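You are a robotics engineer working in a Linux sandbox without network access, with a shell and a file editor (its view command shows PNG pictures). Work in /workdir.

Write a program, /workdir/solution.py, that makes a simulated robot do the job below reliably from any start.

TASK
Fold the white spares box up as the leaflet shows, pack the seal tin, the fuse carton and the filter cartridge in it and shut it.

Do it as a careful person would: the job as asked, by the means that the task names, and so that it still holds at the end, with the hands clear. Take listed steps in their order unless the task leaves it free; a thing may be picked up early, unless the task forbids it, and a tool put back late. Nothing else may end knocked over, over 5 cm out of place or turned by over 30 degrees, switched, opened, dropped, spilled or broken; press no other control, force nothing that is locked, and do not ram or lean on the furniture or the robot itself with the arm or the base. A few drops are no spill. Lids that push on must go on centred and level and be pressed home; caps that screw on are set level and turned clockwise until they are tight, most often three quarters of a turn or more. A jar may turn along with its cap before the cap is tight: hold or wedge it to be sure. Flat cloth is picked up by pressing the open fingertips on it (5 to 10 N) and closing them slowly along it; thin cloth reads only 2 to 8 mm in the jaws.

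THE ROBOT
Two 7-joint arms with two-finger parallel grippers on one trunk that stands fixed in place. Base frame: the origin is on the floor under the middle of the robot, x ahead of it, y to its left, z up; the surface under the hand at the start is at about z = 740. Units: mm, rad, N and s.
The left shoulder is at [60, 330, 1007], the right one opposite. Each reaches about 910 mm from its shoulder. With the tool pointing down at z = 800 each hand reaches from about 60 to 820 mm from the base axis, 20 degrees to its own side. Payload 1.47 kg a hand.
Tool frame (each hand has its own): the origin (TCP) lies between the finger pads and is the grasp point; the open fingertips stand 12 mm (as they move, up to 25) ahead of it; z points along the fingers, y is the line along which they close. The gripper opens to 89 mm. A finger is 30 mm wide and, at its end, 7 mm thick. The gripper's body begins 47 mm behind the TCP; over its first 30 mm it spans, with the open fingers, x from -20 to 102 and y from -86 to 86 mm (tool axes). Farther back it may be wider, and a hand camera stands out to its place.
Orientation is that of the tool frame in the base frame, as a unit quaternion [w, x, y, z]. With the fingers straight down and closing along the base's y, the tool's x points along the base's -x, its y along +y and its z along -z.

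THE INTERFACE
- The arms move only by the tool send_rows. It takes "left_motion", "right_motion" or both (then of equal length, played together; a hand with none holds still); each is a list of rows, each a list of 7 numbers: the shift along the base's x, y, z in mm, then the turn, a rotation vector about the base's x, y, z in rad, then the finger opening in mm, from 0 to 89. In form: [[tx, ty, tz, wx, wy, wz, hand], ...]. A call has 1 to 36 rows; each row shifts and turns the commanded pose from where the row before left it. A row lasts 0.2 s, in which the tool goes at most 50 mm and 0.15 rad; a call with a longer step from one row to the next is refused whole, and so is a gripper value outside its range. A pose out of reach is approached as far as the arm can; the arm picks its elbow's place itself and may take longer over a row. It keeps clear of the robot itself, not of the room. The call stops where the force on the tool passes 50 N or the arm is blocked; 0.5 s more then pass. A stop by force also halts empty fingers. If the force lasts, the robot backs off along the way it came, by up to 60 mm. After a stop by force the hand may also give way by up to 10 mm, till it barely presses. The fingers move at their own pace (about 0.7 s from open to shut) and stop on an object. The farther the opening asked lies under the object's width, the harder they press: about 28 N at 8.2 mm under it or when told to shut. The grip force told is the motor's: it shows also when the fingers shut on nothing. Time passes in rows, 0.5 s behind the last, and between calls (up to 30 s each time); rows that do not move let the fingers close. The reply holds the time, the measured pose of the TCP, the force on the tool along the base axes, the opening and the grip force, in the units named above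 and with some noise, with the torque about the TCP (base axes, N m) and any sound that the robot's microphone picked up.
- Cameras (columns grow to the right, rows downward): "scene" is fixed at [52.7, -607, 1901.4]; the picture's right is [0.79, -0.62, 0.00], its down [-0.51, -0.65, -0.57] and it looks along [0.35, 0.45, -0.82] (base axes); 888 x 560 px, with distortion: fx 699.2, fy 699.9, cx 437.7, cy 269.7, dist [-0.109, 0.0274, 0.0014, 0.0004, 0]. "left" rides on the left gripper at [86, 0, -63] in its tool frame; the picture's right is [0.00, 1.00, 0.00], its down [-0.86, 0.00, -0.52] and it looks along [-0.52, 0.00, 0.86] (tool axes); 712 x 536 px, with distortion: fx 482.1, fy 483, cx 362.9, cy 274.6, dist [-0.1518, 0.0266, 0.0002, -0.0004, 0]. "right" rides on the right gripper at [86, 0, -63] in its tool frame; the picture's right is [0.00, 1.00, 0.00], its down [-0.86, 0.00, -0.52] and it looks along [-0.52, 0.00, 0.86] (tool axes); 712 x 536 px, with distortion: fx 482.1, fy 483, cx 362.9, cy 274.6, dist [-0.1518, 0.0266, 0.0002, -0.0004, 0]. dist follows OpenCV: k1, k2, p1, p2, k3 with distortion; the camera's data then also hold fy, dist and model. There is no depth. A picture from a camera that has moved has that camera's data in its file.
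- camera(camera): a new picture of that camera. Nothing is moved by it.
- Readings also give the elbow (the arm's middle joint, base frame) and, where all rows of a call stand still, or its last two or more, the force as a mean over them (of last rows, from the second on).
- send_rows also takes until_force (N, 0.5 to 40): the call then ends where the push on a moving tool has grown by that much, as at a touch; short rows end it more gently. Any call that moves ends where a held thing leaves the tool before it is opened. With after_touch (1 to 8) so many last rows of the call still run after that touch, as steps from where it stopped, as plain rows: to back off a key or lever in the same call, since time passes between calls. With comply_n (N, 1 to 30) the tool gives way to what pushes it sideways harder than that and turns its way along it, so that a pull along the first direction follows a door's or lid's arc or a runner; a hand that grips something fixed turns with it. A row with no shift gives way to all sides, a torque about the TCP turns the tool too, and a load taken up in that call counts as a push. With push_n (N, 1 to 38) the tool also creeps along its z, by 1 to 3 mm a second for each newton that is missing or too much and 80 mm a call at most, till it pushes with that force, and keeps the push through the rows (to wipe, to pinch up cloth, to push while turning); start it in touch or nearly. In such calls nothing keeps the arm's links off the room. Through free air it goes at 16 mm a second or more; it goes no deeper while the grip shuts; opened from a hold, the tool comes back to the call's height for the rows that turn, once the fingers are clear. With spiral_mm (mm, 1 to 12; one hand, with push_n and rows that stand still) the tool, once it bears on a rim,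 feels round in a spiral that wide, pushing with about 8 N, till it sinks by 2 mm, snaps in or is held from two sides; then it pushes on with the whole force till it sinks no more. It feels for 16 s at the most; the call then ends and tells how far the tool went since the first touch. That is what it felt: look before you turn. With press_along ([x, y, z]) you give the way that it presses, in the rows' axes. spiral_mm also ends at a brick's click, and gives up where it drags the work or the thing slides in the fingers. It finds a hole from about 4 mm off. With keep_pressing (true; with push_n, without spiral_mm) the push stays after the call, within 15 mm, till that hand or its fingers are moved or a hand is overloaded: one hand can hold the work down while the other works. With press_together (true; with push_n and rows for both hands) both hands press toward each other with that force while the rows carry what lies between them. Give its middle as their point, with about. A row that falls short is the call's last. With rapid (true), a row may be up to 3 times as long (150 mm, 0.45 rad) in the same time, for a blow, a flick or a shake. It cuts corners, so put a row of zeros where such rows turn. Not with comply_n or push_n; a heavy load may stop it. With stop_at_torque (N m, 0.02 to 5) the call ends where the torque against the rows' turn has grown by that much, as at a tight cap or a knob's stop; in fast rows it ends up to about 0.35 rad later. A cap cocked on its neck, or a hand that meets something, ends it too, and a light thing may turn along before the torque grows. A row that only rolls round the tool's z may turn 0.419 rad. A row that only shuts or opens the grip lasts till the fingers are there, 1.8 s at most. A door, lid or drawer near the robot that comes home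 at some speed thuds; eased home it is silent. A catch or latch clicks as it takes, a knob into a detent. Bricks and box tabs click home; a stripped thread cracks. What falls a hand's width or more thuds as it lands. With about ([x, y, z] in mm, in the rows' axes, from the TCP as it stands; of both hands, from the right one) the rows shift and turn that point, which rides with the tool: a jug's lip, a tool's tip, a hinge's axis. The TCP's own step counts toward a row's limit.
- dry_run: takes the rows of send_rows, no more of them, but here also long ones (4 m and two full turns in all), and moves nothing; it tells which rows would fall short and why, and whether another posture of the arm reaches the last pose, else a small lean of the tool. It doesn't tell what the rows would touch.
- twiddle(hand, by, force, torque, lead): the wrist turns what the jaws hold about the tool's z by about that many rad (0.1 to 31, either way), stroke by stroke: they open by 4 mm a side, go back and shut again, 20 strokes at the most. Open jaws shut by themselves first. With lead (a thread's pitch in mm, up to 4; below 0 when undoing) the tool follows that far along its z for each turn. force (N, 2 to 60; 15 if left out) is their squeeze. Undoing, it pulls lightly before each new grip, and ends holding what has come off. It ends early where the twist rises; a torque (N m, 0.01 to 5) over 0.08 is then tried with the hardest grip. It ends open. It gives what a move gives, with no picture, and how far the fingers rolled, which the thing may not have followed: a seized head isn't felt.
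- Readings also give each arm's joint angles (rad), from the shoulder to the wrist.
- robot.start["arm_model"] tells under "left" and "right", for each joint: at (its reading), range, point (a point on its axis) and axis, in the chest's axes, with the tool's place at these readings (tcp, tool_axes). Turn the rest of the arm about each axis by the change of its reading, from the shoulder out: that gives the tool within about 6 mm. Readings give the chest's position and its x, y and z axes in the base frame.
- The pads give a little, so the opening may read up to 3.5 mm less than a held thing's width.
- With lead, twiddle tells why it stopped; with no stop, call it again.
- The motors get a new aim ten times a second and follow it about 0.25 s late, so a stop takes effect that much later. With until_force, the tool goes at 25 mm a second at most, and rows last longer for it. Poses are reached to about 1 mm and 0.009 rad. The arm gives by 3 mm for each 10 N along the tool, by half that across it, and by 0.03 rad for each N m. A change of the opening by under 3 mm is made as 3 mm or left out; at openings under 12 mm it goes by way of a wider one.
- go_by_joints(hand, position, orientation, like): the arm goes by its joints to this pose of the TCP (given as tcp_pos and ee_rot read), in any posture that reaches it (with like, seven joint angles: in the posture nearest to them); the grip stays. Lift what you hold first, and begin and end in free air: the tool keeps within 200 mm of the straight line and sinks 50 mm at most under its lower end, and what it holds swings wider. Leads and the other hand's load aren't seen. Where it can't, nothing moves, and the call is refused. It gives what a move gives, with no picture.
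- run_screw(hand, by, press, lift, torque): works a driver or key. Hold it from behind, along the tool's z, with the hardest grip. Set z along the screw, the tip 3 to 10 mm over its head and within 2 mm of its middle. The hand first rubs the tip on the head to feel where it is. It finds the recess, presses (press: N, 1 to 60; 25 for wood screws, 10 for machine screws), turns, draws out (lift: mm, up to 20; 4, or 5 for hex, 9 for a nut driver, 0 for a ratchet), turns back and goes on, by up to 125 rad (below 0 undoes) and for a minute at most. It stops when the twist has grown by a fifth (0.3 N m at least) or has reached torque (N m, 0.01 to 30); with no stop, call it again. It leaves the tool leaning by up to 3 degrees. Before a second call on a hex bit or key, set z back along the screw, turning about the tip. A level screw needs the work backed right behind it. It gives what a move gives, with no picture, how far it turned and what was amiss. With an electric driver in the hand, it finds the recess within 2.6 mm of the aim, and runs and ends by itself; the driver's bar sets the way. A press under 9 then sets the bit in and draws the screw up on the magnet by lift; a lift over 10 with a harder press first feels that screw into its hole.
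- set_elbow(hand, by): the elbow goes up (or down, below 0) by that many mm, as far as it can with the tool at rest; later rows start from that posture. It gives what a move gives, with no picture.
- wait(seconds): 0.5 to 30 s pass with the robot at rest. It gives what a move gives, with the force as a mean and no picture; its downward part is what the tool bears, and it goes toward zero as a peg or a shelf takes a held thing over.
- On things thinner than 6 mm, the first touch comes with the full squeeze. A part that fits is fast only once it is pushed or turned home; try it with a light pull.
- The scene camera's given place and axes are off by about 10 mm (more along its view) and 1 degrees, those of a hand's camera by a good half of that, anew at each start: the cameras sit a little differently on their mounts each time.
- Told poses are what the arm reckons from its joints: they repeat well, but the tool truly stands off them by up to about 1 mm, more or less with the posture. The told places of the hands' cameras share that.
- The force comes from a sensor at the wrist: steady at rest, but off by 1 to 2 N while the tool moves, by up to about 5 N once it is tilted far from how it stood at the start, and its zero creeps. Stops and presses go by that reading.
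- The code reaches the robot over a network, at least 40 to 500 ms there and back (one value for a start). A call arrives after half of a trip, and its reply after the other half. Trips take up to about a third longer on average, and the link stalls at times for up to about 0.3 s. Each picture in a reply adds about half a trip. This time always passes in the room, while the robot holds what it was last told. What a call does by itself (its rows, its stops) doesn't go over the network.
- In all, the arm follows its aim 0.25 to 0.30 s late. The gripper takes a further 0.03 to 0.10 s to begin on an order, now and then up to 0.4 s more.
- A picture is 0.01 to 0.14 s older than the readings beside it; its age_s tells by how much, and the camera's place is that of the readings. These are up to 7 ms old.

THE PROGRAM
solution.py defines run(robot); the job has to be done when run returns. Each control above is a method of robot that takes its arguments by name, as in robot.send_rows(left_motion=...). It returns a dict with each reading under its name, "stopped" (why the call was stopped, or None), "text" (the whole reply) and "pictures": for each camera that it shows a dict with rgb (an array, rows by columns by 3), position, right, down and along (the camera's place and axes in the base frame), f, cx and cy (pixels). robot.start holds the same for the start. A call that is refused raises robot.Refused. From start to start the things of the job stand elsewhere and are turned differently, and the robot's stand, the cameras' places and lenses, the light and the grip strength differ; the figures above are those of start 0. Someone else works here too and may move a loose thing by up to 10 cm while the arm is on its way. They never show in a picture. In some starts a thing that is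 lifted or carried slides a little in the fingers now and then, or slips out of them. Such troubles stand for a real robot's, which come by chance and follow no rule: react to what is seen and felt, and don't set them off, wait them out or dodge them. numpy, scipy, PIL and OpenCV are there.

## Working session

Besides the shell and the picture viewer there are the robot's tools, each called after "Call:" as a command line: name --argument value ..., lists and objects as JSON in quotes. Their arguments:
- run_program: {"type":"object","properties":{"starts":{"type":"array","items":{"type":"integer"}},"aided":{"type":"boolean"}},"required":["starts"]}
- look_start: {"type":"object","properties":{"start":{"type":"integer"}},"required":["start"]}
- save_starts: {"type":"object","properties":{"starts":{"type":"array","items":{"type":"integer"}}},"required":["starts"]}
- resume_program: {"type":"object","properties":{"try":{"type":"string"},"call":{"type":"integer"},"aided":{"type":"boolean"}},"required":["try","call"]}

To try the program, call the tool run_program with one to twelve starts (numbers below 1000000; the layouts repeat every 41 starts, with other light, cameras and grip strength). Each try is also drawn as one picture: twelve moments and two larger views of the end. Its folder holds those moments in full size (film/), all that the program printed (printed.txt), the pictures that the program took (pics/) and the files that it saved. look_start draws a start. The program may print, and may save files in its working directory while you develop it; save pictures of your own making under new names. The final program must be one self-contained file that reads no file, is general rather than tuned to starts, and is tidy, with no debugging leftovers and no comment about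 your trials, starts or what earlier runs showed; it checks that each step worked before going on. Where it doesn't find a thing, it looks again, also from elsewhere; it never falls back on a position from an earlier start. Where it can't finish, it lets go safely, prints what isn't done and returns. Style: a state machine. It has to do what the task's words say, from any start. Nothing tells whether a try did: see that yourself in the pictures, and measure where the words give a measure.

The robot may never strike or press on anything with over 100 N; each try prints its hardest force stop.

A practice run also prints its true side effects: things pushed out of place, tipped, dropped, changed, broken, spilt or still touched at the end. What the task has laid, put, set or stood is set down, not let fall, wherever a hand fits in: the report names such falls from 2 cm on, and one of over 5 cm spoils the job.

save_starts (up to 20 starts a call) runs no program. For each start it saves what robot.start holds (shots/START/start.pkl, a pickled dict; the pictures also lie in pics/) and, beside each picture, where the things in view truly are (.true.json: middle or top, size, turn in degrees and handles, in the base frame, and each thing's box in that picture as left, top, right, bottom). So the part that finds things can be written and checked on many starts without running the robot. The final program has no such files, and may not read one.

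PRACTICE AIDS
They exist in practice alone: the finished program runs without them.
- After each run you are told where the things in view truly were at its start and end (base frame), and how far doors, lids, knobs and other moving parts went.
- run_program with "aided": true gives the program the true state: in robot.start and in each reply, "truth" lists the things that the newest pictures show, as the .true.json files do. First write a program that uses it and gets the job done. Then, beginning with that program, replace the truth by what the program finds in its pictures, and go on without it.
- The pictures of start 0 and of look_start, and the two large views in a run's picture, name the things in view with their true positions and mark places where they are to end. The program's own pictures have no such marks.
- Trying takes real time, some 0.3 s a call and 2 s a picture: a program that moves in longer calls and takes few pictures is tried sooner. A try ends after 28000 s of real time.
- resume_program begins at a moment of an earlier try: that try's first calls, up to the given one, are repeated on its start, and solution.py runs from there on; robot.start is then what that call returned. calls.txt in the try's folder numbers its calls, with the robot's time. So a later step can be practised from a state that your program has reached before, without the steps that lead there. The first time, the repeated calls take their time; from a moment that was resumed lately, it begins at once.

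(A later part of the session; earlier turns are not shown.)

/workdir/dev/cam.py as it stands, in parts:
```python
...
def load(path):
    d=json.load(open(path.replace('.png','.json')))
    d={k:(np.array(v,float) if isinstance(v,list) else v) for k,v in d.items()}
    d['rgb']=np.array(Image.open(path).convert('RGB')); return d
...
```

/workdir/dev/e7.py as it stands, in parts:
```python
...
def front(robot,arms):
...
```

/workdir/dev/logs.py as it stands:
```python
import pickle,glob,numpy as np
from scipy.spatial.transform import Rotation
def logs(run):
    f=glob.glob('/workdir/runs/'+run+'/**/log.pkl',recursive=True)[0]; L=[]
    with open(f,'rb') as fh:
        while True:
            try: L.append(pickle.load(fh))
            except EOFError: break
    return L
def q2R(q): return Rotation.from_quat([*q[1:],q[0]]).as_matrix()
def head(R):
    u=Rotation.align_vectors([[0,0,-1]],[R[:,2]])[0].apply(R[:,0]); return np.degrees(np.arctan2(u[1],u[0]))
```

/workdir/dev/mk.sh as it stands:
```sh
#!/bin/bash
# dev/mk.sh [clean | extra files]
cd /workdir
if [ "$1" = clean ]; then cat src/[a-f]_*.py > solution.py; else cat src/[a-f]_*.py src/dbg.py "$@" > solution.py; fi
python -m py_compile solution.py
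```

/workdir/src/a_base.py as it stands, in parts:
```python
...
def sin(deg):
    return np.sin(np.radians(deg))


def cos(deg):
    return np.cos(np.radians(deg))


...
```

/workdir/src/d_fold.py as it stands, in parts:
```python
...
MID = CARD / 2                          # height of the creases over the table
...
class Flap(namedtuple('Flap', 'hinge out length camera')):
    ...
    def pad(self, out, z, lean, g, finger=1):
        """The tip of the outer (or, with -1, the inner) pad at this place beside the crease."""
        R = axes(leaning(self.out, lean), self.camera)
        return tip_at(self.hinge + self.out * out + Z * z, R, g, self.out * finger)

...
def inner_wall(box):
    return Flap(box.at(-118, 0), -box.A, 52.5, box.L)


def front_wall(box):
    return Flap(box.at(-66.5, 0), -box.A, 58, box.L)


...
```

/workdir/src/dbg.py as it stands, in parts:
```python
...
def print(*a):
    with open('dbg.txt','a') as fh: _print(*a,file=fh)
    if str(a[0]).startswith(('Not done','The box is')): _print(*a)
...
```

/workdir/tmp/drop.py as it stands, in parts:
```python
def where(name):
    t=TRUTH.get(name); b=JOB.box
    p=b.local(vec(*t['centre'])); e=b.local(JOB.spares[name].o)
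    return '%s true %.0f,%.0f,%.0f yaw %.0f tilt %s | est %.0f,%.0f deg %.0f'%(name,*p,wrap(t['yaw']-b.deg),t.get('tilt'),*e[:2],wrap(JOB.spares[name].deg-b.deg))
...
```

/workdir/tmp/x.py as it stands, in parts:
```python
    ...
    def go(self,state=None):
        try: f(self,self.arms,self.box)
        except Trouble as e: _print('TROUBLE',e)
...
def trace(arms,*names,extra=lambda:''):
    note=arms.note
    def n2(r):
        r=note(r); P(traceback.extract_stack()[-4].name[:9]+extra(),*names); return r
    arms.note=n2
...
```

```bash
cd /workdir; cat runs/076_start14/dbg.txt | cut -c1-170 | tail -32; python dev/log.py 076_start14 110 150 | cut -c1-170; python dev/log.py 076_start12 1 400 | grep -n "crease_front\|raise_front" | head -3
```

```text
survey #13 t27 err 0,-0,0.2 @530,95,25
plan #13 t27  
drag #25 t48  @542,108,7
inspect_tray #30 t54 err 1,-0,0.0 
plan #30 t54  
raise_sides #64 t114  LBE=-10 LFE=-10 LS=77 RBE=-6 RFE=-6 RS=75 @544,109,7
inspect_tray #71 t122 err 1,1,0.1 @543,109,7
fold_ears #103 t191  LBE=83 LFE=80 LS=78 RBE=81 RFE=81 RS=76 @545,110,7
inspect_tray #110 t202 err 1,1,0.0 @544,110,7
raise_front #133 t244  FW=41 IW=33 LS=76 RS=74 WT=5 @548,110,7
inspect_tray #139 t252 err 1,1,-0.1 FW=40 @544,111,7
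roll_front #150 t285  FW=35 IW=64 LBE=155 LS=66 RFE=76 RS=71 WT=18 @595,96,6
Trouble in roll_front: the inner wall did not come down
inspect_tray #161 t305 err 0,1,-0.3 FW=34 IW=30 LBE=89 LS=64 RBE=80 WT=4 @572,90,8
roll_front #172 t339  FW=36 IW=65 LBE=150 LS=67 RBE=81 RFE=71 RS=74 WT=18 @620,79,8
Trouble in roll_front: the inner wall did not come down
inspect_tray #184 t360 err -0,0,-0.3 FW=35 IW=39 LBE=90 LS=66 WT=6 @612,91,14
roll_front #190 t377  
Trouble in roll_front: the left hand cannot reach there
inspect_tray #200 t392 err 1,0,-0.3 
roll_front #206 t407  
Trouble in roll_front: the left hand cannot reach there
inspect_tray #216 t421 err 0,0,-0.3 
Giving up at roll_front.
Not done: folding the box, packing the spares, shutting the lid.
111 t206 reach_round.travel |l 31,-0,124 f=1,-0,0 w0.0 |r -157,-0,28 f=0,0,1 w44.5   | 
112 t207 reach_round.settle |l 32,-1,125 f=1,-1,0 w0.0   | 
113 t209 raise_front.reach_round |l 32,0,25 f=1,-0,1 w0.0   | 
116 t210 hold.shift |l 31,0,12 f=0,-0,0 w0.0   | 
117 t212 hold.press |l 33,-0,3 f=-7,4,25 w0.0   | @546,110,7
118 t213 hold.press |l 33,-1,3 f=-0,-1,25 w0.0   | 
119 t214 crease_front.lift_flap |r -159,-0,5 f=-0,0,0 w44.5   | 
120 t217 lift_flap.lower |r -159,-1,1 f=-0,0,0 w44.5 STOP  | 
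121 t219 crease_front.lift_flap |r -150,0,0 f=-9,-2,6 w46.4   | 
122 t220 lift_flap.roll_up |r -151,0,10 f=-2,1,0 w44.8 STOP  | FW=2 IW=2 WT=2
123 t223 lift_flap.roll_up |r -133,1,44 f=-11,-3,8 w46.4   | IW=34 WT=16 @547,110,7
124 t225 crease_front.fold_over |r -153,0,8 f=-0,0,0 w44.5   | IW=12 WT=2
125 t229 crease_front.fold_over |r -93,0,44 f=-2,0,-0 w30.1   | FW=44 IW=17 WT=7
126 t230 raise_front.crease_front |r -98,1,10 f=-5,-1,4 w65.6   | FW=8 IW=49 WT=17
127 t232 raise_front.crease_front |r -98,1,3 f=-4,-0,4 w65.3   | FW=1 IW=57
128 t233 crease_front.shift |r -91,2,3 f=-7,-1,4 w65.6   | FW=2 IW=67 WT=15
129 t234 bear_on.shift |r -90,2,3 f=-8,-1,4 w65.9   | IW=68
130 t237 crease_front.roll_up |r -70,1,48 f=-3,1,-0 w65.3   | FW=49 IW=34 WT=7 @548,110,7
131 t239 crease_front.fold_over |r -99,0,10 f=-3,-1,2 w65.3   | FW=6 IW=53 WT=9
132 t242 crease_front.fold_over |r -37,0,56 f=-3,1,-0 w64.6   | FW=88 IW=34 LFE=89 LS=76 RFE=89 RS=74 WT=5
133 t244 raise_front.crease_front |r -95,-1,112 f=-0,0,0 w64.3   | FW=41 IW=33 LFE=80 RFE=81
134 t246 travel.release |l 31,0,11 f=1,-1,1 w0.0   | FW=40 @544,111,7
135 t250 look.travel |l -68,98,340 f=-1,1,-0 w88.3 |r -91,-90,342 f=-0,-0,0 w87.7   | 
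136 t251 look.settle |l -68,98,340 f=-1,1,-0 w88.3   | 
137 t252 look.settle |r -92,-89,342 f=-0,0,0 w87.7   | 
140 t257 reach_round.travel |l 67,-0,179 f=1,-0,0 w88.3 |r -160,-24,99 f=-1,0,0 w59.5   | 
141 t258 reach_round.settle |l 70,2,180 f=0,1,0 w88.3   | 
142 t260 roll_front.reach_round |l 66,-2,80 f=1,-0,0 w88.3   | 
144 t261 roll_front.hold_sides |l 66,-2,59 f=0,-0,0 w88.3   | 
145 t272 roll_front.hold_sides |l 66,-2,50 f=1,0,3 w65.9   | LBE=84 LS=85 RBE=82 RFE=82 RS=87
146 t274 hold_sides.press |l 68,-4,44 f=0,-1,7 w67.5   | FW=38 LBE=83 LFE=88 LS=92 RBE=80 RFE=88 RS=92
147 t275 roll_front.roll_inner_wall |r -160,-25,62 f=-2,-0,2 w59.5   | FW=24 IW=51 WT=9
148 t279 roll_front.roll_inner_wall |r -50,-25,54 f=-2,0,0 w63.4   | FW=70 IW=34 LBE=97 LFE=89 LS=90 RBE=93 RFE=89 WT=5 @550,113,7
149 t282 roll_front.roll_inner_wall |r -52,-26,20 f=-1,0,3 w31.4   | FW=50 IW=58 LBE=132 LFE=80 LS=74 RBE=133 RFE=77 RS=71 WT=11 @581,117,7
150 t285 roll_front.roll_inner_wall |r -55,-23,22 f=4,2,14 w24.3   | FW=35 IW=64 LBE=155 LS=66 RBE=81 RFE=76 WT=18 @595,96,6
141:179 t315 raise_front.reach_round |l 32,0,25 f=0,0,0 w0.0   | 
145:185 t321 crease_front.lift_flap |r -158,-1,5 f=0,0,-1 w45.1   | 
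147:187 t325 crease_front.lift_flap |r -150,1,2 f=-7,-2,4 w46.8   | 
```

```bash
cd /workdir; python dev/log.py 076_start12 185 200 | cut -c1-170; python dev/log.py 076_start15 118 133 | cut -c1-170;  python - <<'E'
import sys; sys.path.insert(0,'/workdir/dev')
from logs import *
for n,name,kw,r in logs('076_start14'):
    if n in (122,): print(r['stopped'], kw)
E
```

```text
185 t321 crease_front.lift_flap |r -158,-1,5 f=0,0,-1 w45.1   | 
186 t323 lift_flap.lower |r -159,0,2 f=-0,-1,1 w45.1 STOP  | 
187 t325 crease_front.lift_flap |r -150,1,2 f=-7,-2,4 w46.8   | 
188 t328 lift_flap.roll_up |r -135,1,44 f=-10,-3,4 w47.3   | IW=22 WT=22
189 t329 crease_front.fold_over |r -155,0,8 f=0,-0,-0 w45.1   | IW=6 WT=5
190 t333 crease_front.fold_over |r -95,1,46 f=-4,-1,1 w29.5   | FW=12 IW=21 WT=76
191 t335 raise_front.crease_front |r -98,0,9 f=-2,-1,0 w65.3   | FW=2 IW=13 WT=56
192 t337 raise_front.crease_front |r -99,1,5 f=-3,-0,3 w65.5   | IW=14 WT=57
193 t338 crease_front.shift |r -89,1,4 f=-2,-0,2 w65.5   | IW=17 WT=67
194 t339 bear_on.shift |r -87,1,4 f=-5,-0,2 w66.0   | WT=69
195 t340 bear_on.shift |r -87,1,4 f=-8,-2,4 w66.7   | 
196 t341 bear_on.shift |r -87,1,4 f=-8,-1,2 w66.7   | WT=70
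197 t344 crease_front.roll_up |r -71,2,46 f=-8,-2,3 w66.7   | FW=44 IW=9 WT=40 @453,119,-1
198 t346 crease_front.fold_over |r -100,1,11 f=-1,0,1 w65.3   | FW=14 IW=10 WT=41
199 t350 crease_front.fold_over |r -39,1,58 f=-2,-1,0 w65.5   | FW=85 IW=9 LFE=90 LS=76 RFE=90 RS=76 WT=35
200 t353 raise_front.crease_front |r -97,2,111 f=-0,-0,-0 w65.3   | FW=41 LFE=81 RFE=81
118 t253 crease_front.lift_flap |r -158,-2,6 f=0,0,0 w45.2   | 
119 t255 lift_flap.lower |r -158,-2,2 f=-0,0,0 w45.2 STOP  | @445,56,-3
120 t257 crease_front.lift_flap |r -150,-1,2 f=-12,-2,6 w47.5   | 
121 t259 bear_on.shift |r -151,-1,2 f=-8,-1,5 w46.8   | 
122 t262 lift_flap.roll_up |r -134,-1,46 f=-9,-1,5 w46.8   | IW=27 WT=21
123 t264 crease_front.fold_over |r -153,-1,7 f=-0,-0,0 w45.2   | IW=8 WT=5
124 t268 crease_front.fold_over |r -94,-1,45 f=-4,-1,0 w30.0   | FW=11 IW=29 WT=75
125 t270 raise_front.crease_front |r -96,-1,9 f=-2,1,1 w65.2   | FW=2 IW=18 WT=55
126 t272 raise_front.crease_front |r -97,-1,4 f=-2,-0,2 w65.2   | IW=20 WT=57
127 t273 crease_front.shift |r -89,-1,3 f=-4,-0,2 w65.5   | IW=22 WT=63
128 t275 bear_on.shift |r -89,-1,3 f=-7,-0,3 w66.5   | WT=64
129 t276 bear_on.shift |r -88,-1,3 f=-9,-0,3 w66.8   | IW=21 WT=65
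130 t279 crease_front.roll_up |r -71,-1,48 f=-7,-1,3 w66.5   | FW=47 IW=13 WT=40
131 t281 crease_front.fold_over |r -98,-1,10 f=-0,0,0 w65.2   | FW=18 IW=14 WT=38
132 t285 crease_front.fold_over |r -38,-0,57 f=-3,0,1 w65.5   | FW=88 IW=13 LFE=92 LS=77 RFE=92 RS=77 WT=34 @446,56,-3
133 t288 raise_front.crease_front |r -96,-1,112 f=0,0,-0 w65.2   | FW=42 LFE=82 RFE=82
stopped in row 3 (right hand): the held thing left the tool; the commanded pose is now the measured one {'right_motion': [[-0.3671804126935285, -0.04533152960354414, 4.6656767516540185, 0.002673150818122504, -0.02165222813292674, -6.556555114188727e-19, 45.0], [-0.011606849108545703, -0.0014329637578072152, 4.621305036875128, 0.002673150818122507, -0.021652228132926717, -9.836526871570994e-18, 45.0], [0.3400616932664775, 0.04198349416913061, 4.544804775064449, 0.002673150818122505, -0.02165222813292673, 6.863205366299362e-18, 45.0], [0.6850838858252359, 0.08457940395942387, 4.436669679404758, 0.0026731508181225085, -0.021652228132926728, 3.523936598840453e-18, 45.0], [1.0207709142164845, 0.1260228087244144, 4.297632817381441, 0.002673150818122499, -0.02165222813292667, -8.369349422246075e-19, 45.0], [1.3445069718216587, 0.16599076499802834, 4.128661074487695, 0.0026731508181225094, -0.021652228132926745, -4.211781915729503e-18, 45.0], [1.6537691966693728, 0.20417180411747893, 3.930947839079181, 0.0026731508181225085, -0.021652228132926724, -1.6027134723572443e-18, 45.0], [1.946146900034762, 0.24026830615657957, 3.705903964037361, 0.0026731508181224964, -0.021652228132926696, 1.7145306913589126e-18, 45.0], [2.2193599403728967, 0.2739987683435885, 3.455147074000365, 0.0026731508181225138, -0.021652228132926738, -5.384168514959115e-18, 45.0], [2.4712761027369083, 0.30509995069708395, 3.1804892995222644, 0.002673150818122495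, -0.021652228132926644, 4.006783680893111e-18, 45.0]]}
```

```bash
cd /workdir; cat > dev/front.py <<'E'
# dev/front.py RUN... : angles along crease_front
import sys; sys.path.insert(0,'/workdir/dev')
from logs import *
import glob
for pat in sys.argv[1:]:
  for d in sorted(glob.glob('/workdir/runs/%s*'%pat)):
    run=d.split('/')[-1]; line=''; T={}
    try: edge=pickle.load(open(d+'/room.pkl','rb'))[1]
    except Exception: edge=0
    for n,name,kw,r in logs(run):
        st=r['stack']
        for t in r.get('truth',[]): T[t['name']]=t
        if 'crease_front' not in st:
            if line: print(line); line=''
            continue
        if not line: line='%-12s d%3.0f:'%(run,r['box'][0]-edge)
        if st[-1] in('roll_up','fold_over','crease_front') and 'white spares box front wall' in T:
            line+=' %s%s'%(st[-1][0],'/'.join('%.0f'%T['white spares box '+p]['now'] for p in('front wall','wall top','inner wall')))
E
python dev/front.py 073 076 070
```

```text
073_start0   d193: r-0/19/25 f-0/4/7 f10/69/31 c2/50/20 c-0/51/21 r44/38/14 f18/35/14 f86/32/14 c41/32/13
073_start1   d189: r-0/20/24 f-0/4/6 f12/72/26 c3/52/17 c-0/54/18 r46/40/12 f19/35/12 f36/38/12
073_start12  d211: r-0/20/26 f-0/4/8 f12/70/30 c2/51/20 c-0/53/21 r47/37/13 f16/39/15 f87/31/13 c41/31/13
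073_start20  d200: r-0/23/24 f-0/6/7 f14/73/21 c4/54/14 c-0/57/15 r47/37/9 f19/37/9 f85/35/9 c40/35/9
073_start3   d148: r3/1/1 r-0/22/27 f-0/6/9 f42/14/12 c7/27/34 c1/27/41 r48/14/30 f9/16/42 f86/12/30 c41/12/30
073_start9   d154: r3/2/2 r-0/19/28 f0/5/10 f42/12/15 c6/24/40 c0/24/48 r48/12/32 f9/13/44 f85/10/32 c41/10/32
076_start10  d202: r-0/23/22 f-0/6/5 f17/73/18 c3/56/13 c-0/59/14 r48/37/8 f17/41/9 f86/36/8 c40/36/8
076_start11  d140: r3/2/2 r12/20/14 f0/5/1 f13/79/17 c2/59/10 c-0/61/11 r47/39/6 f19/41/7 f86/37/6 c40/37/6
076_start12  d244: r-0/22/22 f-0/5/6 f12/76/21 c2/56/13 c-0/57/14 r44/40/9 f14/41/10 f85/35/9 c41/35/9
076_start14  d141: r2/2/2 r-0/16/34 f0/2/12 f44/7/17 c8/17/49 c1/17/57 r49/7/34 f6/9/53 f88/5/34 c41/5/33
076_start15  d189: r-0/21/27 f-0/5/8 f11/75/29 c2/55/18 c-0/57/20 r47/40/13 f18/38/14 f88/34/13 c42/34/13
076_start6   d199: r-0/20/26 f0/4/7 f10/62/40 c3/45/26 c-0/46/29 r46/32/18 f15/33/20 f86/28/18 c40/27/18
076_start7   d189: r-0/20/25 f-0/4/7 f12/73/25 c2/54/16 c-0/56/18 r48/35/11 f19/37/11 f85/34/11 c40/34/11
076_start8   d198: r-0/20/25 f-0/4/7 f12/72/26 c1/54/18 c-0/54/18 r48/35/12 f17/38/12 f86/33/12 c41/33/11
070_start13  d183: r-0/24/22 f0/6/5 f42/16/10 c6/39/25 c-0/45/25 r47/33/11 f13/40/14 f86/30/11 c41/30/11
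070_start16  d203: r-0/20/24 f0/4/7 f10/66/33 c2/48/21 c-0/48/23 r47/32/14 f20/32/15 f85/31/14 c40/31/14
070_start20  d183:
070_start20  d182: r-0/-0/0 f-0/-0/0 f-0/-0/0 c-0/-0/0 c-0/-0/0
070_start20  d182: r-0/21/24 f-0/5/6 f13/74/22 c3/54/14 c-0/56/15 r43/43/10 f12/42/11 f85/34/10 c40/34/10
070_start22  d176: r-0/22/23 f0/5/6 f42/16/10 c7/36/27 c-0/42/28 r47/31/13 f14/37/15 f85/29/13 c40/29/12
```

```bash
cd /workdir; for r in 076_start12 076_start15 076_start10 076_start11 076_start6 076_start7 076_start8 073_start3 073_start9 076_start14; do echo == $r; python dev/log.py $r 1 400 | grep "hold_sides\|roll_inner" | head -8 | tail -7| cut -c1-150 | sed 's/roll_front\.//'; done
```

```text
== 076_start12
212 t380 hold_sides |l 68,0,51 f=-0,-0,2 w69.6   | FW=39 LBE=80 LFE=82 LS=86 RS=85
213 t381 hold_sides.press |l 70,-0,45 f=-0,1,7 w71.3   | FW=38 LBE=79 LFE=88 LS=92 RBE=80 RFE=88 RS=91 TILT1
214 t382 roll_inner_wall |r -159,-25,62 f=-0,-1,0 w59.3   | RS=92
215 t386 roll_inner_wall |r -49,-25,54 f=-1,-1,1 w62.4   | FW=90 IW=14 LBE=84 LFE=90 RBE=86 RFE=90 WT=59
216 t390 roll_inner_wall |r -53,-24,21 f=0,0,0 w31.2 STOP  | FW=89 IW=46 LBE=88 LS=90 RBE=88 WT=97 @451,121,-1
217 t390 roll_inner_wall |r -53,-24,22 f=-1,1,3 w31.7   | 
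218 t394 roll_inner_wall |r -64,-25,12 f=-1,1,3 w9.1   | FW=90 IW=110 LBE=89 RBE=89 WT=71
== 076_start15
144 t309 hold_sides |l 68,0,60 f=-0,0,0 w88.5   | 
145 t316 hold_sides |l 68,-1,50 f=0,0,2 w68.8   | FW=40 LBE=83 LFE=83 LS=87 RS=86
146 t318 hold_sides.press |l 70,-1,45 f=-0,1,8 w70.5   | LBE=81 LFE=88 LS=92 RBE=79 RFE=88 RS=92
147 t320 roll_inner_wall |r -159,-25,61 f=-0,0,0 w58.8   | LBE=83 RBE=81 TILT1
148 t324 roll_inner_wall |r -49,-25,53 f=-1,0,1 w62.0   | FW=90 IW=18 LBE=87 LFE=90 RBE=85 RFE=90 WT=56
149 t327 roll_inner_wall |r -53,-24,20 f=-2,-0,5 w31.2   | IW=52 LBE=89 RBE=86 WT=93 @445,57,-3
150 t331 roll_inner_wall |r -62,-25,10 f=-2,-1,0 w9.5   | IW=110 LBE=92 RBE=92 RS=91 WT=70 @447,57,-3
== 076_start10
144 t284 hold_sides |l 68,1,59 f=-0,1,0 w88.8   | 
145 t291 hold_sides |l 68,0,49 f=-0,1,2 w66.4   | FW=38 LFE=82 LS=87 RS=86
146 t292 hold_sides.press |l 70,0,43 f=0,1,7 w68.0   | FW=37 LBE=81 LFE=88 LS=92 RBE=81 RFE=88 RS=92 TILT1
147 t294 roll_inner_wall |r -159,-25,62 f=-0,0,-0 w59.6   | LBE=82 RBE=82
148 t298 roll_inner_wall |r -49,-26,54 f=-1,-0,1 w62.8   | FW=90 IW=13 LBE=87 LFE=90 LS=89 RBE=86 RFE=90 WT=59
149 t301 roll_inner_wall |r -53,-25,22 f=-1,-1,5 w29.2   | IW=48 LBE=90 LS=90 RBE=89 WT=98 @506,130,-3
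150 t304 roll_inner_wall |r -62,-25,12 f=-1,-0,3 w9.7   | IW=110 LBE=92 RBE=91 WT=70 @507,130,-3
== 076_start11
164 t309 hold_sides |l 69,0,60 f=0,-1,0 w88.8   | 
165 t316 hold_sides |l 69,0,50 f=0,-1,2 w68.1   | FW=39 LFE=82 LS=86 RS=85
166 t318 hold_sides.press |l 70,1,44 f=1,0,7 w69.9   | FW=38 LBE=79 LFE=88 LS=92 RBE=80 RFE=87 RS=91
167 t320 roll_inner_wall |r -160,-26,61 f=1,-1,-0 w60.3   | LBE=80 RFE=88 RS=92 TILT1
168 t324 roll_inner_wall |r -50,-27,53 f=-1,-0,1 w60.3   | FW=90 IW=11 LBE=82 LFE=90 RBE=84 RFE=90 WT=64
169 t327 roll_inner_wall |r -54,-25,21 f=-1,-0,6 w28.8   | IW=48 LBE=88 LS=90 RBE=88 WT=98 @496,49,0
170 t330 roll_inner_wall |r -64,-26,11 f=-1,-1,4 w9.3   | IW=110 LBE=89 WT=70 @496,50,0
== 076_start6
167 t299 hold_sides |l 68,0,50 f=0,0,3 w67.6   | FW=37 LFE=82 LS=87 RBE=80 RFE=82 RS=87
168 t300 hold_sides.press |l 69,-0,45 f=-1,-0,8 w69.2   | LBE=79 LFE=88 LS=92 RFE=88 RS=92 TILT1
169 t301 roll_inner_wall |r -159,-25,61 f=-0,-0,0 w59.5   | 
170 t303 roll_inner_wall |r -130,-24,61 f=-1,-0,0 w62.4 STOP  | FW=51 IW=19 LBE=82 LFE=89 RBE=83 RFE=89 WT=32
171 t306 roll_inner_wall |r -50,-25,54 f=-1,-0,2 w62.4   | FW=90 IW=27 LBE=83 LFE=90 RFE=90 WT=48
172 t309 roll_inner_wall |r -54,-25,21 f=0,1,1 w32.0 STOP  | IW=75 LBE=84 RBE=84 WT=70
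173 t310 roll_inner_wall |r -54,-25,21 f=-1,-1,4 w32.0   | 
== 076_start7
160 t291 hold_sides |l 68,0,60 f=-0,1,0 w88.7   | 
161 t302 hold_sides |l 68,-0,50 f=0,0,3 w69.4   | LBE=82 LS=85 RS=85
162 t303 hold_sides.press |l 70,-1,43 f=-0,-0,7 w71.1   | FW=37 LBE=81 LFE=88 LS=92 RBE=78 RFE=88 RS=92
163 t305 roll_inner_wall |r -160,-25,61 f=1,0,1 w60.5   | 
164 t309 roll_inner_wall |r -50,-26,54 f=0,-0,2 w63.2   | FW=90 IW=17 LBE=86 LFE=90 RBE=86 RFE=90 WT=57
165 t311 roll_inner_wall |r -53,-25,21 f=-1,-1,5 w31.6   | FW=88 IW=46 LBE=89 LS=90 RBE=88 WT=97 @493,148,1
166 t315 roll_inner_wall |r -63,-25,11 f=-1,2,3 w9.5   | FW=90 IW=110 RBE=90 WT=70 @494,148,1
== 076_start8
177 t335 hold_sides |l 67,-0,60 f=0,-1,-0 w88.8   | 
178 t342 hold_sides |l 68,-0,50 f=0,-0,2 w68.4   | FW=39 LFE=81 LS=86 RS=86
179 t344 hold_sides.press |l 69,-0,44 f=0,0,7 w70.0   | FW=38 LBE=78 LFE=88 LS=92 RBE=82 RFE=88 RS=92
180 t346 roll_inner_wall |r -160,-26,62 f=1,-0,0 w59.6   | LBE=81
181 t351 roll_inner_wall |r -50,-26,54 f=-0,-1,2 w62.4   | FW=90 IW=18 LFE=90 RBE=83 RFE=90 WT=57
182 t354 roll_inner_wall |r -54,-25,21 f=0,-2,5 w32.0   | FW=88 IW=45 LBE=82 RBE=86 WT=98 @453,171,-2
183 t357 roll_inner_wall |r -64,-25,12 f=-1,1,3 w9.6   | FW=90 IW=110 LBE=83 RBE=88 WT=70 @453,170,-1
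== 073_start3
286 t546 hold_sides |l 67,-0,60 f=-0,-0,-0 w88.7   | 
287 t553 hold_sides |l 67,0,49 f=0,-1,1 w66.4   | LBE=82 LFE=82 LS=86 RS=84
288 t555 hold_sides.press |l 70,1,42 f=0,1,6 w68.4   | FW=38 LBE=79 LS=92 RBE=80 RFE=88 RS=91 TILT1
289 t556 roll_inner_wall |r -160,-24,62 f=-0,-0,0 w59.2   | LBE=80 LFE=88 RS=92
290 t560 roll_inner_wall |r -50,-25,54 f=-1,-0,2 w62.5   | FW=90 IW=53 LBE=87 LFE=90 LS=88 RBE=84 RFE=90 WT=24 @504,146,-6
291 t563 roll_inner_wall |r -53,-25,20 f=1,-0,2 w28.8   | FW=89 IW=122 LBE=90 RBE=86 WT=27 @506,146,-6
292 t567 roll_inner_wall |r -63,-24,10 f=-1,1,0 w9.2   | FW=91 IW=123 LS=90 RBE=89 RS=91 WT=56 @504,146,-6 TILT1
== 073_start9
160 t329 hold_sides |l 68,-0,59 f=-1,-0,-0 w88.3   | 
161 t332 hold_sides |l 68,-0,49 f=-0,1,2 w67.6   | LS=86 RBE=82 RS=83
162 t333 hold_sides.press |l 69,-0,43 f=-0,1,6 w69.7   | FW=38 LBE=83 LFE=88 LS=92 RBE=81 RFE=86 RS=90
163 t335 roll_inner_wall |r -160,-25,61 f=0,0,0 w58.9   | LBE=86 RFE=88 RS=92 @510,65,2
164 t340 roll_inner_wall |r -50,-25,54 f=-1,-0,2 w62.3   | FW=90 IW=56 LFE=90 RBE=83 RFE=90 WT=21 @511,65,2
165 t343 roll_inner_wall |r -53,-24,20 f=-0,-0,3 w32.0   | FW=88 IW=122 LBE=87 RBE=84 WT=23
166 t347 roll_inner_wall |r -63,-25,10 f=-1,-1,0 w12.4   | FW=91 IW=126 LBE=88 RBE=88 WT=50 @510,64,2 TILT1
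== 076_start14
145 t272 hold_sides |l 66,-2,50 f=1,0,3 w65.9   | LBE=84 LS=85 RBE=82 RFE=82 RS=87
146 t274 hold_sides.press |l 68,-4,44 f=0,-1,7 w67.5   | FW=38 LBE=83 LFE=88 LS=92 RBE=80 RFE=88 RS=92
147 t275 roll_inner_wall |r -160,-25,62 f=-2,-0,2 w59.5   | FW=24 IW=51 WT=9
148 t279 roll_inner_wall |r -50,-25,54 f=-2,0,0 w63.4   | FW=70 IW=34 LBE=97 LFE=89 LS=90 RBE=93 RFE=89 WT=5 @550,113,7
149 t282 roll_inner_wall |r -52,-26,20 f=-1,0,3 w31.4   | FW=50 IW=58 LBE=132 LFE=80 LS=74 RBE=133 RFE=77 RS=71 WT=11 @581,117,7
150 t285 roll_inner_wall |r -55,-23,22 f=4,2,14 w24.3   | FW=35 IW=64 LBE=155 LS=66 RBE=81 RFE=76 WT=18 @595,96,6
166 t314 hold_sides |l 69,-1,59 f=1,-1,2 w87.0   | LS=67 @571,93,8
```

```bash
cd /workdir; cat > tmp/e.py <<'E'
@only
def e(self,arms,box):
    trace(arms)
    arms.aim['right']=arms.aim['right']._replace(g=45)
    flap=inner_wall(box); r=flap.length; g=45
    def pushing(t):
        lean = np.interp(t, [40, 90, 150], [10, 18, 28])
        under = np.interp(t, [20, 80, 110, 150], [11, 14, 13, 6])
        if t > 90 - lean:
            out, z = (r - under) * cos(t), (r - under) * sin(t)
        else:
            out, z = r * cos(t) - under * sin(lean), r * sin(t) - under * cos(lean)
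        return flap.pad(out + MID * sin(t), max(3.5, MID + z - MID * cos(t)), lean, np.interp(t, [90, 130], [g, 14]))
    for t in range(10,111,10): arms.go('right',pushing(t),step=8)
E
ls runs/076_start14/state_1*; sed -n 1,40p dev/rv.py | grep -n "def state" -A6; X="tmp/x.py tmp/e.py" python dev/res.py 076_start14 124 raise_front
```

```text
runs/076_start14/state_103.pkl
runs/076_start14/state_110.pkl
runs/076_start14/state_133.pkl
runs/076_start14/state_139.pkl
runs/076_start14/state_150.pkl
runs/076_start14/state_161.pkl
runs/076_start14/state_172.pkl
runs/076_start14/state_184.pkl
runs/076_start14/state_190.pkl
5:def state(run,n):
6-    fs=sorted(glob.glob('/workdir/runs/%s/state_*.pkl'%run)); f=[f for f in fs if int(f[-7:-4])<=n] or fs[:1]
7-    return pickle.load(open(f[-1],'rb'))
8-def lenses(run,n=999):
9-    L={h:Lens() for h in HANDS}
10-    for h,(fix,gain) in state(run,n)['lens'].items(): L[h].fix,L[h].gain=fix,gain
11-    return L
```

Call:
resume_program --try "076_start14" --call 124 --aided true

```text
start 14: the program ran to its end; ended at 236 s after 11 calls; force stops 0; side effects: spares box is still touched; spares box inner is still touched; picture: runs/077_start14/film.png
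truly, at the start (base frame, mm): white spares box middle [530.0, 95.0, 741.0], turned -65.0 degrees; seal tin middle [486.0, -126.0, 750.0], turned 81.0 degrees; white spares box inside top [532.0, 95.0, 743.0], turned -65.0 degrees; fuse carton middle [680.0, -90.0, 750.0], turned -43.0 degrees; filter cartridge middle [630.0, -275.0, 750.0], turned 164.0 degrees; white spares box left front ear middle [401.0, 152.0, 741.0], turned to -0.0 degrees (shut 90.0, open 0.0); white spares box left side middle [485.0, 192.0, 741.0], turned to -0.0 degrees (shut 90.0, open 0.0); white spares box front wall middle [447.0, 55.0, 741.0], turned to -0.0 degrees (shut 90.0, open 0.0); white spares box wall top middle [421.0, 43.0, 741.0], turned to -0.0 degrees (shut 90.0, open 0.0); white spares box left back ear middle [568.0, 230.0, 741.0], turned to 0.0 degrees (shut 90.0, open 0.0); white spares box inner wall middle [395.0, 31.0, 741.0], turned to -0.0 degrees (shut 90.0, open 0.0); white spares box right front ear middle [492.0, -42.0, 741.0], turned to -0.0 degrees (shut 90.0, open 0.0); white spares box back wall middle [614.0, 134.0, 741.0], turned to -0.0 degrees (shut 90.0, open 0.0); worn seal middle [572.0, 338.0, 745.0], turned 90.0 degrees; white spares box left lid wing middle [654.0, 259.0, 741.0], turned to 0.0 degrees (shut 90.0, open 0.0); white spares box right side middle [576.0, -2.0, 741.0], turned to -0.0 degrees (shut 90.0, open 0.0)
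truly, at the end (base frame, mm): white spares box middle [547.0, 110.0, 741.0], turned -83.0 degrees; seal tin middle [486.0, -126.0, 750.0], turned 81.0 degrees; white spares box inside top [549.0, 110.0, 743.0], turned -83.0 degrees; fuse carton middle [680.0, -90.0, 750.0], turned -43.0 degrees; filter cartridge middle [630.0, -275.0, 750.0], turned 164.0 degrees; white spares box inner wall middle [431.0, 96.0, 805.0], turned to 17.6 degrees (shut 90.0, open 0.0); white spares box wall top middle [442.0, 98.0, 779.0], turned to 7.9 degrees (shut 90.0, open 0.0); white spares box back wall middle [639.0, 121.0, 741.0], turned to 0.2 degrees (shut 90.0, open 0.0); white spares box front wall middle [463.0, 100.0, 759.0], turned to 42.7 degrees (shut 90.0, open 0.0); white spares box left back ear middle [606.0, 177.0, 772.0], turned to 83.4 degrees (shut 90.0, open 0.0); white spares box right back ear middle [622.0, 58.0, 773.0], turned to 81.1 degrees (shut 90.0, open 0.0); white spares box left front ear middle [473.0, 160.0, 773.0], turned to 80.3 degrees (shut 90.0, open 0.0); white spares box right front ear middle [487.0, 43.0, 773.0], turned to 81.0 degrees (shut 90.0, open 0.0); white spares box left side middle [537.0, 197.0, 767.0], turned to 77.7 degrees (shut 90.0, open 0.0); white spares box right side middle [558.0, 23.0, 766.0], turned to 75.9 degrees (shut 90.0, open 0.0); white spares box lid middle [725.0, 132.0, 742.0], turned to -0.2 degrees (shut 90.0, open 0.0)
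truly, parts that move: white spares box left front ear turns from 90 (shut) to 0 (open) degrees: -0 at the start, -26.5 to 155 on the way, 80.3 at the end; white spares box left side turns from 90 (shut) to 0 (open) degrees: -0 at the start, -0 to 146.7 on the way, 77.7 at the end; white spares box front wall turns from 90 (shut) to 0 (open) degrees: -0 at the start, -0.1 to 42.7 on the way, 42.7 at the end; white spares box wall top turns from 90 (shut) to 0 (open) degrees: -0 at the start, -0 to 17.4 on the way, 7.9 at the end; white spares box left back ear turns from 90 (shut) to 0 (open) degrees: 0 at the start, -26.5 to 155.8 on the way, 83.4 at the end; white spares box inner wall turns from 90 (shut) to 0 (open) degrees: -0 at the start, -0.1 to 36.5 on the way, 17.6 at the end; white spares box right front ear turns from 90 (shut) to 0 (open) degrees: -0 at the start, -19.5 to 155.4 on the way, 81 at the end; white spares box back wall turns from 90 (shut) to 0 (open) degrees: -0 at the start, -0 to 0.2 on the way, 0.2 at the end
```

```bash
cd /workdir; cat runs/077_start14/dbg.txt | cut -c1-150
```

```text
#1 go FW=0.0 WT=2.4 IW=12.3 |l 34.9,-0.4,3.0 f=2,-1,27 w0.0 |r -147.0,-1.1,6.1 f=-3,-0,0 w44.8 box 1.8,-1.2,-0.0 tilt 0 
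#2 go FW=0.0 WT=4.2 IW=14.9 |l 34.9,-0.4,3.1 f=2,-0,27 w0.0 |r -146.0,-0.9,9.9 f=-4,-1,0 w45.1 box 1.8,-1.2,-0.0 tilt 0 
#3 go FW=1.0 WT=7.5 IW=20.4 |l 34.9,-0.4,3.1 f=2,-1,27 w0.0 |r -142.3,-0.3,18.5 f=-5,-1,1 w45.1 box 1.8,-1.2,-0.0 tilt 0 
#4 go FW=2.0 WT=10.3 IW=25.4 |l 34.9,-0.4,3.1 f=2,-1,27 w0.0 |r -138.1,-0.1,25.7 f=-6,-0,2 w45.4 box 1.8,-1.2,-0.0 tilt 0 
#5 go FW=5.4 WT=13.4 IW=29.8 |l 34.9,-0.4,3.1 f=2,-1,27 w0.0 |r -130.5,0.3,33.0 f=-5,0,1 w45.1 box 1.8,-1.2,-0.0 tilt 0 
#6 go FW=10.2 WT=14.9 IW=31.8 |l 34.9,-0.4,3.1 f=2,-1,27 w0.0 |r -123.0,0.5,38.8 f=-4,-0,1 w45.1 box 1.8,-1.2,-0.0 tilt 0 
#7 go FW=14.2 WT=17.1 IW=35.1 |l 34.9,-0.4,3.1 f=2,-1,27 w0.0 |r -113.4,0.4,43.4 f=-3,1,0 w44.8 box 1.8,-1.2,-0.0 tilt 0 
#8 go FW=18.3 WT=17.4 IW=36.5 |l 34.9,-0.4,3.1 f=2,-1,27 w0.0 |r -105.6,0.2,45.8 f=-3,-0,0 w44.8 box 1.8,-1.2,-0.0 tilt 0 
#9 go FW=25.7 WT=15.0 IW=30.3 |l 34.9,-0.4,3.1 f=2,-1,27 w0.0 |r -100.6,1.0,47.4 f=-6,-0,1 w45.1 box 1.8,-1.2,-0.0 tilt 0 
#10 go FW=35.2 WT=11.0 IW=23.8 |l 35.0,-0.4,3.1 f=2,-1,27 w0.0 |r -97.3,0.8,46.5 f=-4,-0,1 w38.1 box 1.8,-1.2,-0.0 tilt 0 
#11 go FW=42.7 WT=7.9 IW=17.6 |l 35.1,-0.3,3.1 f=2,-1,27 w0.0 |r -94.3,0.3,44.6 f=-4,-0,1 w29.4 box 1.8,-1.2,-0.0 tilt 0 
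```

```bash
cd /workdir; cat > tmp/e.py <<'E'
@only
def e(self,arms,box):
    trace(arms)
    arms.aim['right']=arms.aim['right']._replace(g=45)
    flap=inner_wall(box); r=flap.length; g=45
    def pushing(t):
        lean = np.interp(t, [30, 70, 110], [10, -5, 0])
        under = np.interp(t, [20, 50, 110], [11, 11, 5])
        if t > 90 - lean:
            out, z = (r - under) * cos(t), (r - under) * sin(t)
        else:
            out, z = r * cos(t) - under * sin(lean), r * sin(t) - under * cos(lean)
        return flap.pad(out + MID * sin(t), max(3.5, MID + z - MID * cos(t)), lean, g)
    for t in range(10,111,10): arms.go('right',pushing(t),step=8)
    wall=front_wall(box)
    arms.go('right', wall.pad(63, 34, 8, 65), wall.pad(63, 5, 5, 65), step=9)
E
X="tmp/x.py tmp/e.py" python dev/res.py 076_start14 124 raise_front
```

```text
(no output)
```

Call:
resume_program --try "076_start14" --call 124 --aided true

```text
start 14: the program ran to its end; ended at 237 s after 12 calls; force stops 0; side effects: spares box is still touched; spares box inner is still touched; picture: runs/078_start14/film.png
truly, at the start (base frame, mm): white spares box middle [530.0, 95.0, 741.0], turned -65.0 degrees; seal tin middle [486.0, -126.0, 750.0], turned 81.0 degrees; white spares box inside top [532.0, 95.0, 743.0], turned -65.0 degrees; fuse carton middle [680.0, -90.0, 750.0], turned -43.0 degrees; filter cartridge middle [630.0, -275.0, 750.0], turned 164.0 degrees; white spares box left front ear middle [401.0, 152.0, 741.0], turned to -0.0 degrees (shut 90.0, open 0.0); white spares box left side middle [485.0, 192.0, 741.0], turned to -0.0 degrees (shut 90.0, open 0.0); white spares box front wall middle [447.0, 55.0, 741.0], turned to -0.0 degrees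 (shut 90.0, open 0.0); white spares box wall top middle [421.0, 43.0, 741.0], turned to -0.0 degrees (shut 90.0, open 0.0); white spares box left back ear middle [568.0, 230.0, 741.0], turned to 0.0 degrees (shut 90.0, open 0.0); white spares box inner wall middle [395.0, 31.0, 741.0], turned to -0.0 degrees (shut 90.0, open 0.0); white spares box right front ear middle [492.0, -42.0, 741.0], turned to -0.0 degrees (shut 90.0, open 0.0); white spares box back wall middle [614.0, 134.0, 741.0], turned to -0.0 degrees (shut 90.0, open 0.0); worn seal middle [572.0, 338.0, 745.0], turned 90.0 degrees; white spares box left lid wing middle [654.0, 259.0, 741.0], turned to 0.0 degrees (shut 90.0, open 0.0); white spares box right side middle [576.0, -2.0, 741.0], turned to -0.0 degrees (shut 90.0, open 0.0)
truly, at the end (base frame, mm): white spares box middle [547.0, 110.0, 741.0], turned -83.0 degrees; seal tin middle [486.0, -126.0, 750.0], turned 81.0 degrees; white spares box inside top [549.0, 110.0, 743.0], turned -83.0 degrees; fuse carton middle [680.0, -90.0, 750.0], turned -43.0 degrees; filter cartridge middle [630.0, -275.0, 750.0], turned 164.0 degrees; white spares box front wall middle [456.0, 99.0, 743.0], turned to 2.3 degrees (shut 90.0, open 0.0); white spares box inner wall middle [418.0, 95.0, 769.0], turned to 66.0 degrees (shut 90.0, open 0.0); white spares box wall top middle [427.0, 96.0, 744.0], turned to 8.6 degrees (shut 90.0, open 0.0); white spares box back wall middle [639.0, 121.0, 741.0], turned to 0.2 degrees (shut 90.0, open 0.0); white spares box left back ear middle [606.0, 177.0, 772.0], turned to 83.4 degrees (shut 90.0, open 0.0); white spares box right back ear middle [622.0, 58.0, 773.0], turned to 81.1 degrees (shut 90.0, open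 0.0); white spares box right front ear middle [487.0, 43.0, 773.0], turned to 81.0 degrees (shut 90.0, open 0.0); white spares box left front ear middle [473.0, 160.0, 773.0], turned to 80.3 degrees (shut 90.0, open 0.0); white spares box left side middle [537.0, 197.0, 767.0], turned to 77.7 degrees (shut 90.0, open 0.0); white spares box right side middle [558.0, 23.0, 766.0], turned to 75.9 degrees (shut 90.0, open 0.0); white spares box lid middle [725.0, 132.0, 742.0], turned to -0.2 degrees (shut 90.0, open 0.0)
truly, parts that move: white spares box left front ear turns from 90 (shut) to 0 (open) degrees: -0 at the start, -0 to 80.3 on the way, 80.3 at the end; white spares box left side turns from 90 (shut) to 0 (open) degrees: -0 at the start, -0 to 77.7 on the way, 77.7 at the end; white spares box front wall turns from 90 (shut) to 0 (open) degrees: -0 at the start, -0 to 11.2 on the way, 2.3 at the end; white spares box wall top turns from 90 (shut) to 0 (open) degrees: -0 at the start, -0 to 16.9 on the way, 8.6 at the end; white spares box left back ear turns from 90 (shut) to 0 (open) degrees: 0 at the start, 0 to 83.4 on the way, 83.4 at the end; white spares box inner wall turns from 90 (shut) to 0 (open) degrees: -0 at the start, -0 to 90.6 on the way, 66 at the end; white spares box right front ear turns from 90 (shut) to 0 (open) degrees: -0 at the start, -0 to 81 on the way, 81 at the end; white spares box back wall turns from 90 (shut) to 0 (open) degrees: -0 at the start, -0 to 0.2 on the way, 0.2 at the end
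```

```bash
cd /workdir; cat runs/078_start14/dbg.txt | cut -c1-150; python dev/log.py 076_start14 121 123 | cut -c1-150
```

```text
#1 go FW=0.0 WT=2.4 IW=12.3 |l 34.9,-0.4,3.0 f=2,-1,27 w0.0 |r -147.0,-1.1,6.1 f=-3,-0,0 w44.8 box 1.8,-1.2,-0.0 tilt 0 
#2 go FW=0.0 WT=4.2 IW=14.9 |l 34.9,-0.4,3.1 f=2,-1,27 w0.0 |r -146.0,-0.9,9.9 f=-4,-1,0 w45.1 box 1.8,-1.2,-0.0 tilt 0 
#3 go FW=1.4 WT=7.3 IW=20.2 |l 34.9,-0.4,3.1 f=2,-1,27 w0.0 |r -142.3,-0.5,19.0 f=-5,-1,1 w45.1 box 1.8,-1.2,-0.0 tilt 0 
#4 go FW=2.9 WT=10.2 IW=24.9 |l 34.9,-0.4,3.1 f=1,-0,27 w0.0 |r -138.3,0.2,25.2 f=-5,-1,1 w45.4 box 1.8,-1.2,-0.0 tilt 0 
#5 go FW=3.8 WT=13.6 IW=30.6 |l 34.9,-0.4,3.1 f=1,-0,27 w0.0 |r -133.0,0.2,31.2 f=-5,-1,2 w45.4 box 1.8,-1.2,-0.0 tilt 0 
#6 go FW=4.5 WT=16.7 IW=38.7 |l 34.9,-0.4,3.1 f=2,-0,27 w0.0 |r -125.7,0.4,36.2 f=-5,-0,2 w45.1 box 1.8,-1.2,-0.0 tilt 0 
#7 go FW=5.5 WT=16.9 IW=49.0 |l 34.9,-0.4,3.1 f=1,-1,27 w0.0 |r -117.4,0.5,40.3 f=-4,0,2 w45.1 box 1.8,-1.2,-0.0 tilt 0 
#8 go FW=6.6 WT=16.9 IW=59.8 |l 34.9,-0.4,3.1 f=2,-1,27 w0.0 |r -107.4,0.4,43.8 f=-3,1,2 w45.1 box 1.8,-1.2,-0.0 tilt 0 
#9 go FW=8.8 WT=16.9 IW=67.4 |l 34.9,-0.4,3.1 f=2,-1,27 w0.0 |r -98.8,0.2,46.8 f=-4,0,2 w45.1 box 1.8,-1.2,-0.0 tilt 0 
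#10 go FW=9.7 WT=16.8 IW=79.2 |l 35.0,-0.4,3.1 f=2,-1,27 w0.0 |r -90.5,0.3,46.9 f=-3,1,1 w44.8 box 1.8,-1.2,-0.0 tilt 0 
#11 go FW=11.2 WT=16.8 IW=90.6 |l 35.1,-0.3,3.0 f=1,-0,28 w0.0 |r -81.9,0.3,46.5 f=-3,1,1 w44.8 box 1.8,-1.2,-0.0 tilt 0 
#12 go FW=2.3 WT=8.6 IW=66.0 |l 35.1,-0.3,3.0 f=1,-0,27 w0.0 |r -97.3,-0.4,8.1 f=-2,0,1 w65.6 box 1.8,-1.2,-0.0 tilt 0 
121 t219 crease_front.lift_flap |r -150,0,0 f=-9,-2,6 w46.4   | 
122 t220 lift_flap.roll_up |r -151,0,10 f=-2,1,0 w44.8 STOP  | FW=2 IW=2 WT=2
123 t223 lift_flap.roll_up |r -133,1,44 f=-11,-3,8 w46.4   | IW=34 WT=16 @547,110,7
```

```bash
cd /workdir; cat > dev/joints.py <<'E'
# dev/joints.py RUN... : per state, the least margin of each arm's joints to their ends
import sys; sys.path.insert(0,'/workdir/dev')
from logs import *
import glob
S=pickle.load(open(glob.glob('/workdir/shots/*/start.pkl')[0],'rb'))
RG={h:np.array([j['range'] for j in S['arm_model'][h]['joints']]) for h in('left','right')}
if __name__=='__main__':
  print(RG['left'].T)
  for pat in sys.argv[1:]:
    for d in sorted(glob.glob('/workdir/runs/%s*'%pat)):
      run=d.split('/')[-1]; out={}
      for n,name,kw,r in logs(run):
        for h in RG:
            if h+'_joint angles' not in r: continue
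            q=np.array(r[h+'_joint angles']); m=np.minimum(q-RG[h][:,0],RG[h][:,1]-q)
            for j in np.where(m<0.25)[0]:
                k=(r['stack'][0],h[0],j+1)
                if k not in out or m[j]<out[k][0]: out[k]=(m[j],n,q[j])
      print(run,' '.join('%s:%s%d=%.2f#%d'%(*k,v[2],v[1]) for k,v in out.items() if k[0]!='survey'))
E
python dev/joints.py 073 076; cat dev/swivel.py | head -40
```

```text
# dev/swivel.py RUN... : elbow offset (outward +) by step
import sys; sys.path.insert(0,'/workdir/dev')
from logs import *
from collections import defaultdict
D=defaultdict(list)
for pat in sys.argv[1:]:
  for d in sorted(glob.glob('/workdir/runs/%s*'%pat)):
    run=d.split('/')[-1]; seen=defaultdict(list)
    for n,name,kw,r in logs(run):
        for h,s in(('left',1),('right',-1)):
            if h+'_motion' in kw:
                z=q2R(r[h+'_ee_rot'])[:,2]; w=np.array(r[h+'_tcp_pos'])-247*z-(60,330*s,1007); e=np.array(r[h+'_elbow'])-(60,330*s,1007)
                nn=np.array([-w[1],w[0],0])*s/np.hypot(*w[:2])
                seen[(r['stack'][0],'travel' if r['stack'][-1]=='travel' else 'work',h[0])].append(e@nn)
    for k,v in seen.items(): D[k].append(min(v))
for k,v in D.items():
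    if min(v)<-45: print(k,' '.join('%.0f'%x for x in sorted(v)))Traceback (most recent call last):
  File "/workdir/dev/joints.py", line 6, in <module>
    RG={h:np.array([j['range'] for j in S['arm_model'][h]['joints']]) for h in('left','right')}
                                        ~~~~~~~~~~~~~~~~~^^^^^^^^^^
KeyError: 'joints'
```

```bash
cd /workdir; python - <<'E'
import pickle,glob
S=pickle.load(open(glob.glob('/workdir/shots/*/start.pkl')[0],'rb'))
print(S['arm_model']['left'])
E
ls dev
```

```text
{'at': [0.60807, -0.50091, -0.28484, 2.20854, -0.13823, 1.41721, -2.76303], 'range': [[-3.05433, 3.05433], [-2.02458, 2.05949], [-3.05433, 3.05433], [-0.05236, 3.15905], [-3.05433, 3.05433], [-1.65806, 3.10669], [-3.05433, 3.05433]], 'point': [[60.0, 330.0, 0.0], [60.0, 330.0, 0.0], [-55.5, 410.4, 257.0], [-10.8, 397.3, 281.2], [318.6, 278.0, 305.0], [318.6, 278.0, 305.0], [389.4, 250.0, 208.1]], 'axis': [[0.0, 0.0, -1.0], [0.5713, 0.8207, 0.0], [0.3942, -0.2744, -0.8771], [0.3459, 0.9285, -0.135], [-0.9188, 0.3644, 0.1519], [0.3689, 0.9295, 0.0013], [-0.0016, -0.0008, 1.0]], 'slides': [False, False, False, False, False, False, False], 'tcp': [389.7, 250.1, 58.3], 'tool_axes': [[-1.0, -0.0008, -0.0016], [-0.0008, 1.0, 0.0008], [0.0016, 0.0008, -1.0]]}
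armgap.py
cam.py
clear.py
data.py
e1.py
e2.py
e3.py
e4.py
e5.py
e6.py
e7.py
ed.py
flaps.py
front.py
g1.py
g2.py
geo.py
joints.py
layouts.py
lg.py
lib.py
log.py
log0.py
logs.py
m.py
mk.sh
ops.py
r.py
res.py
rooms.py
rv.py
sum.sh
swivel.py
t.py
tab.py
v1.py
v2.py
v3.py
v4.py
v5.py
v6.py
```

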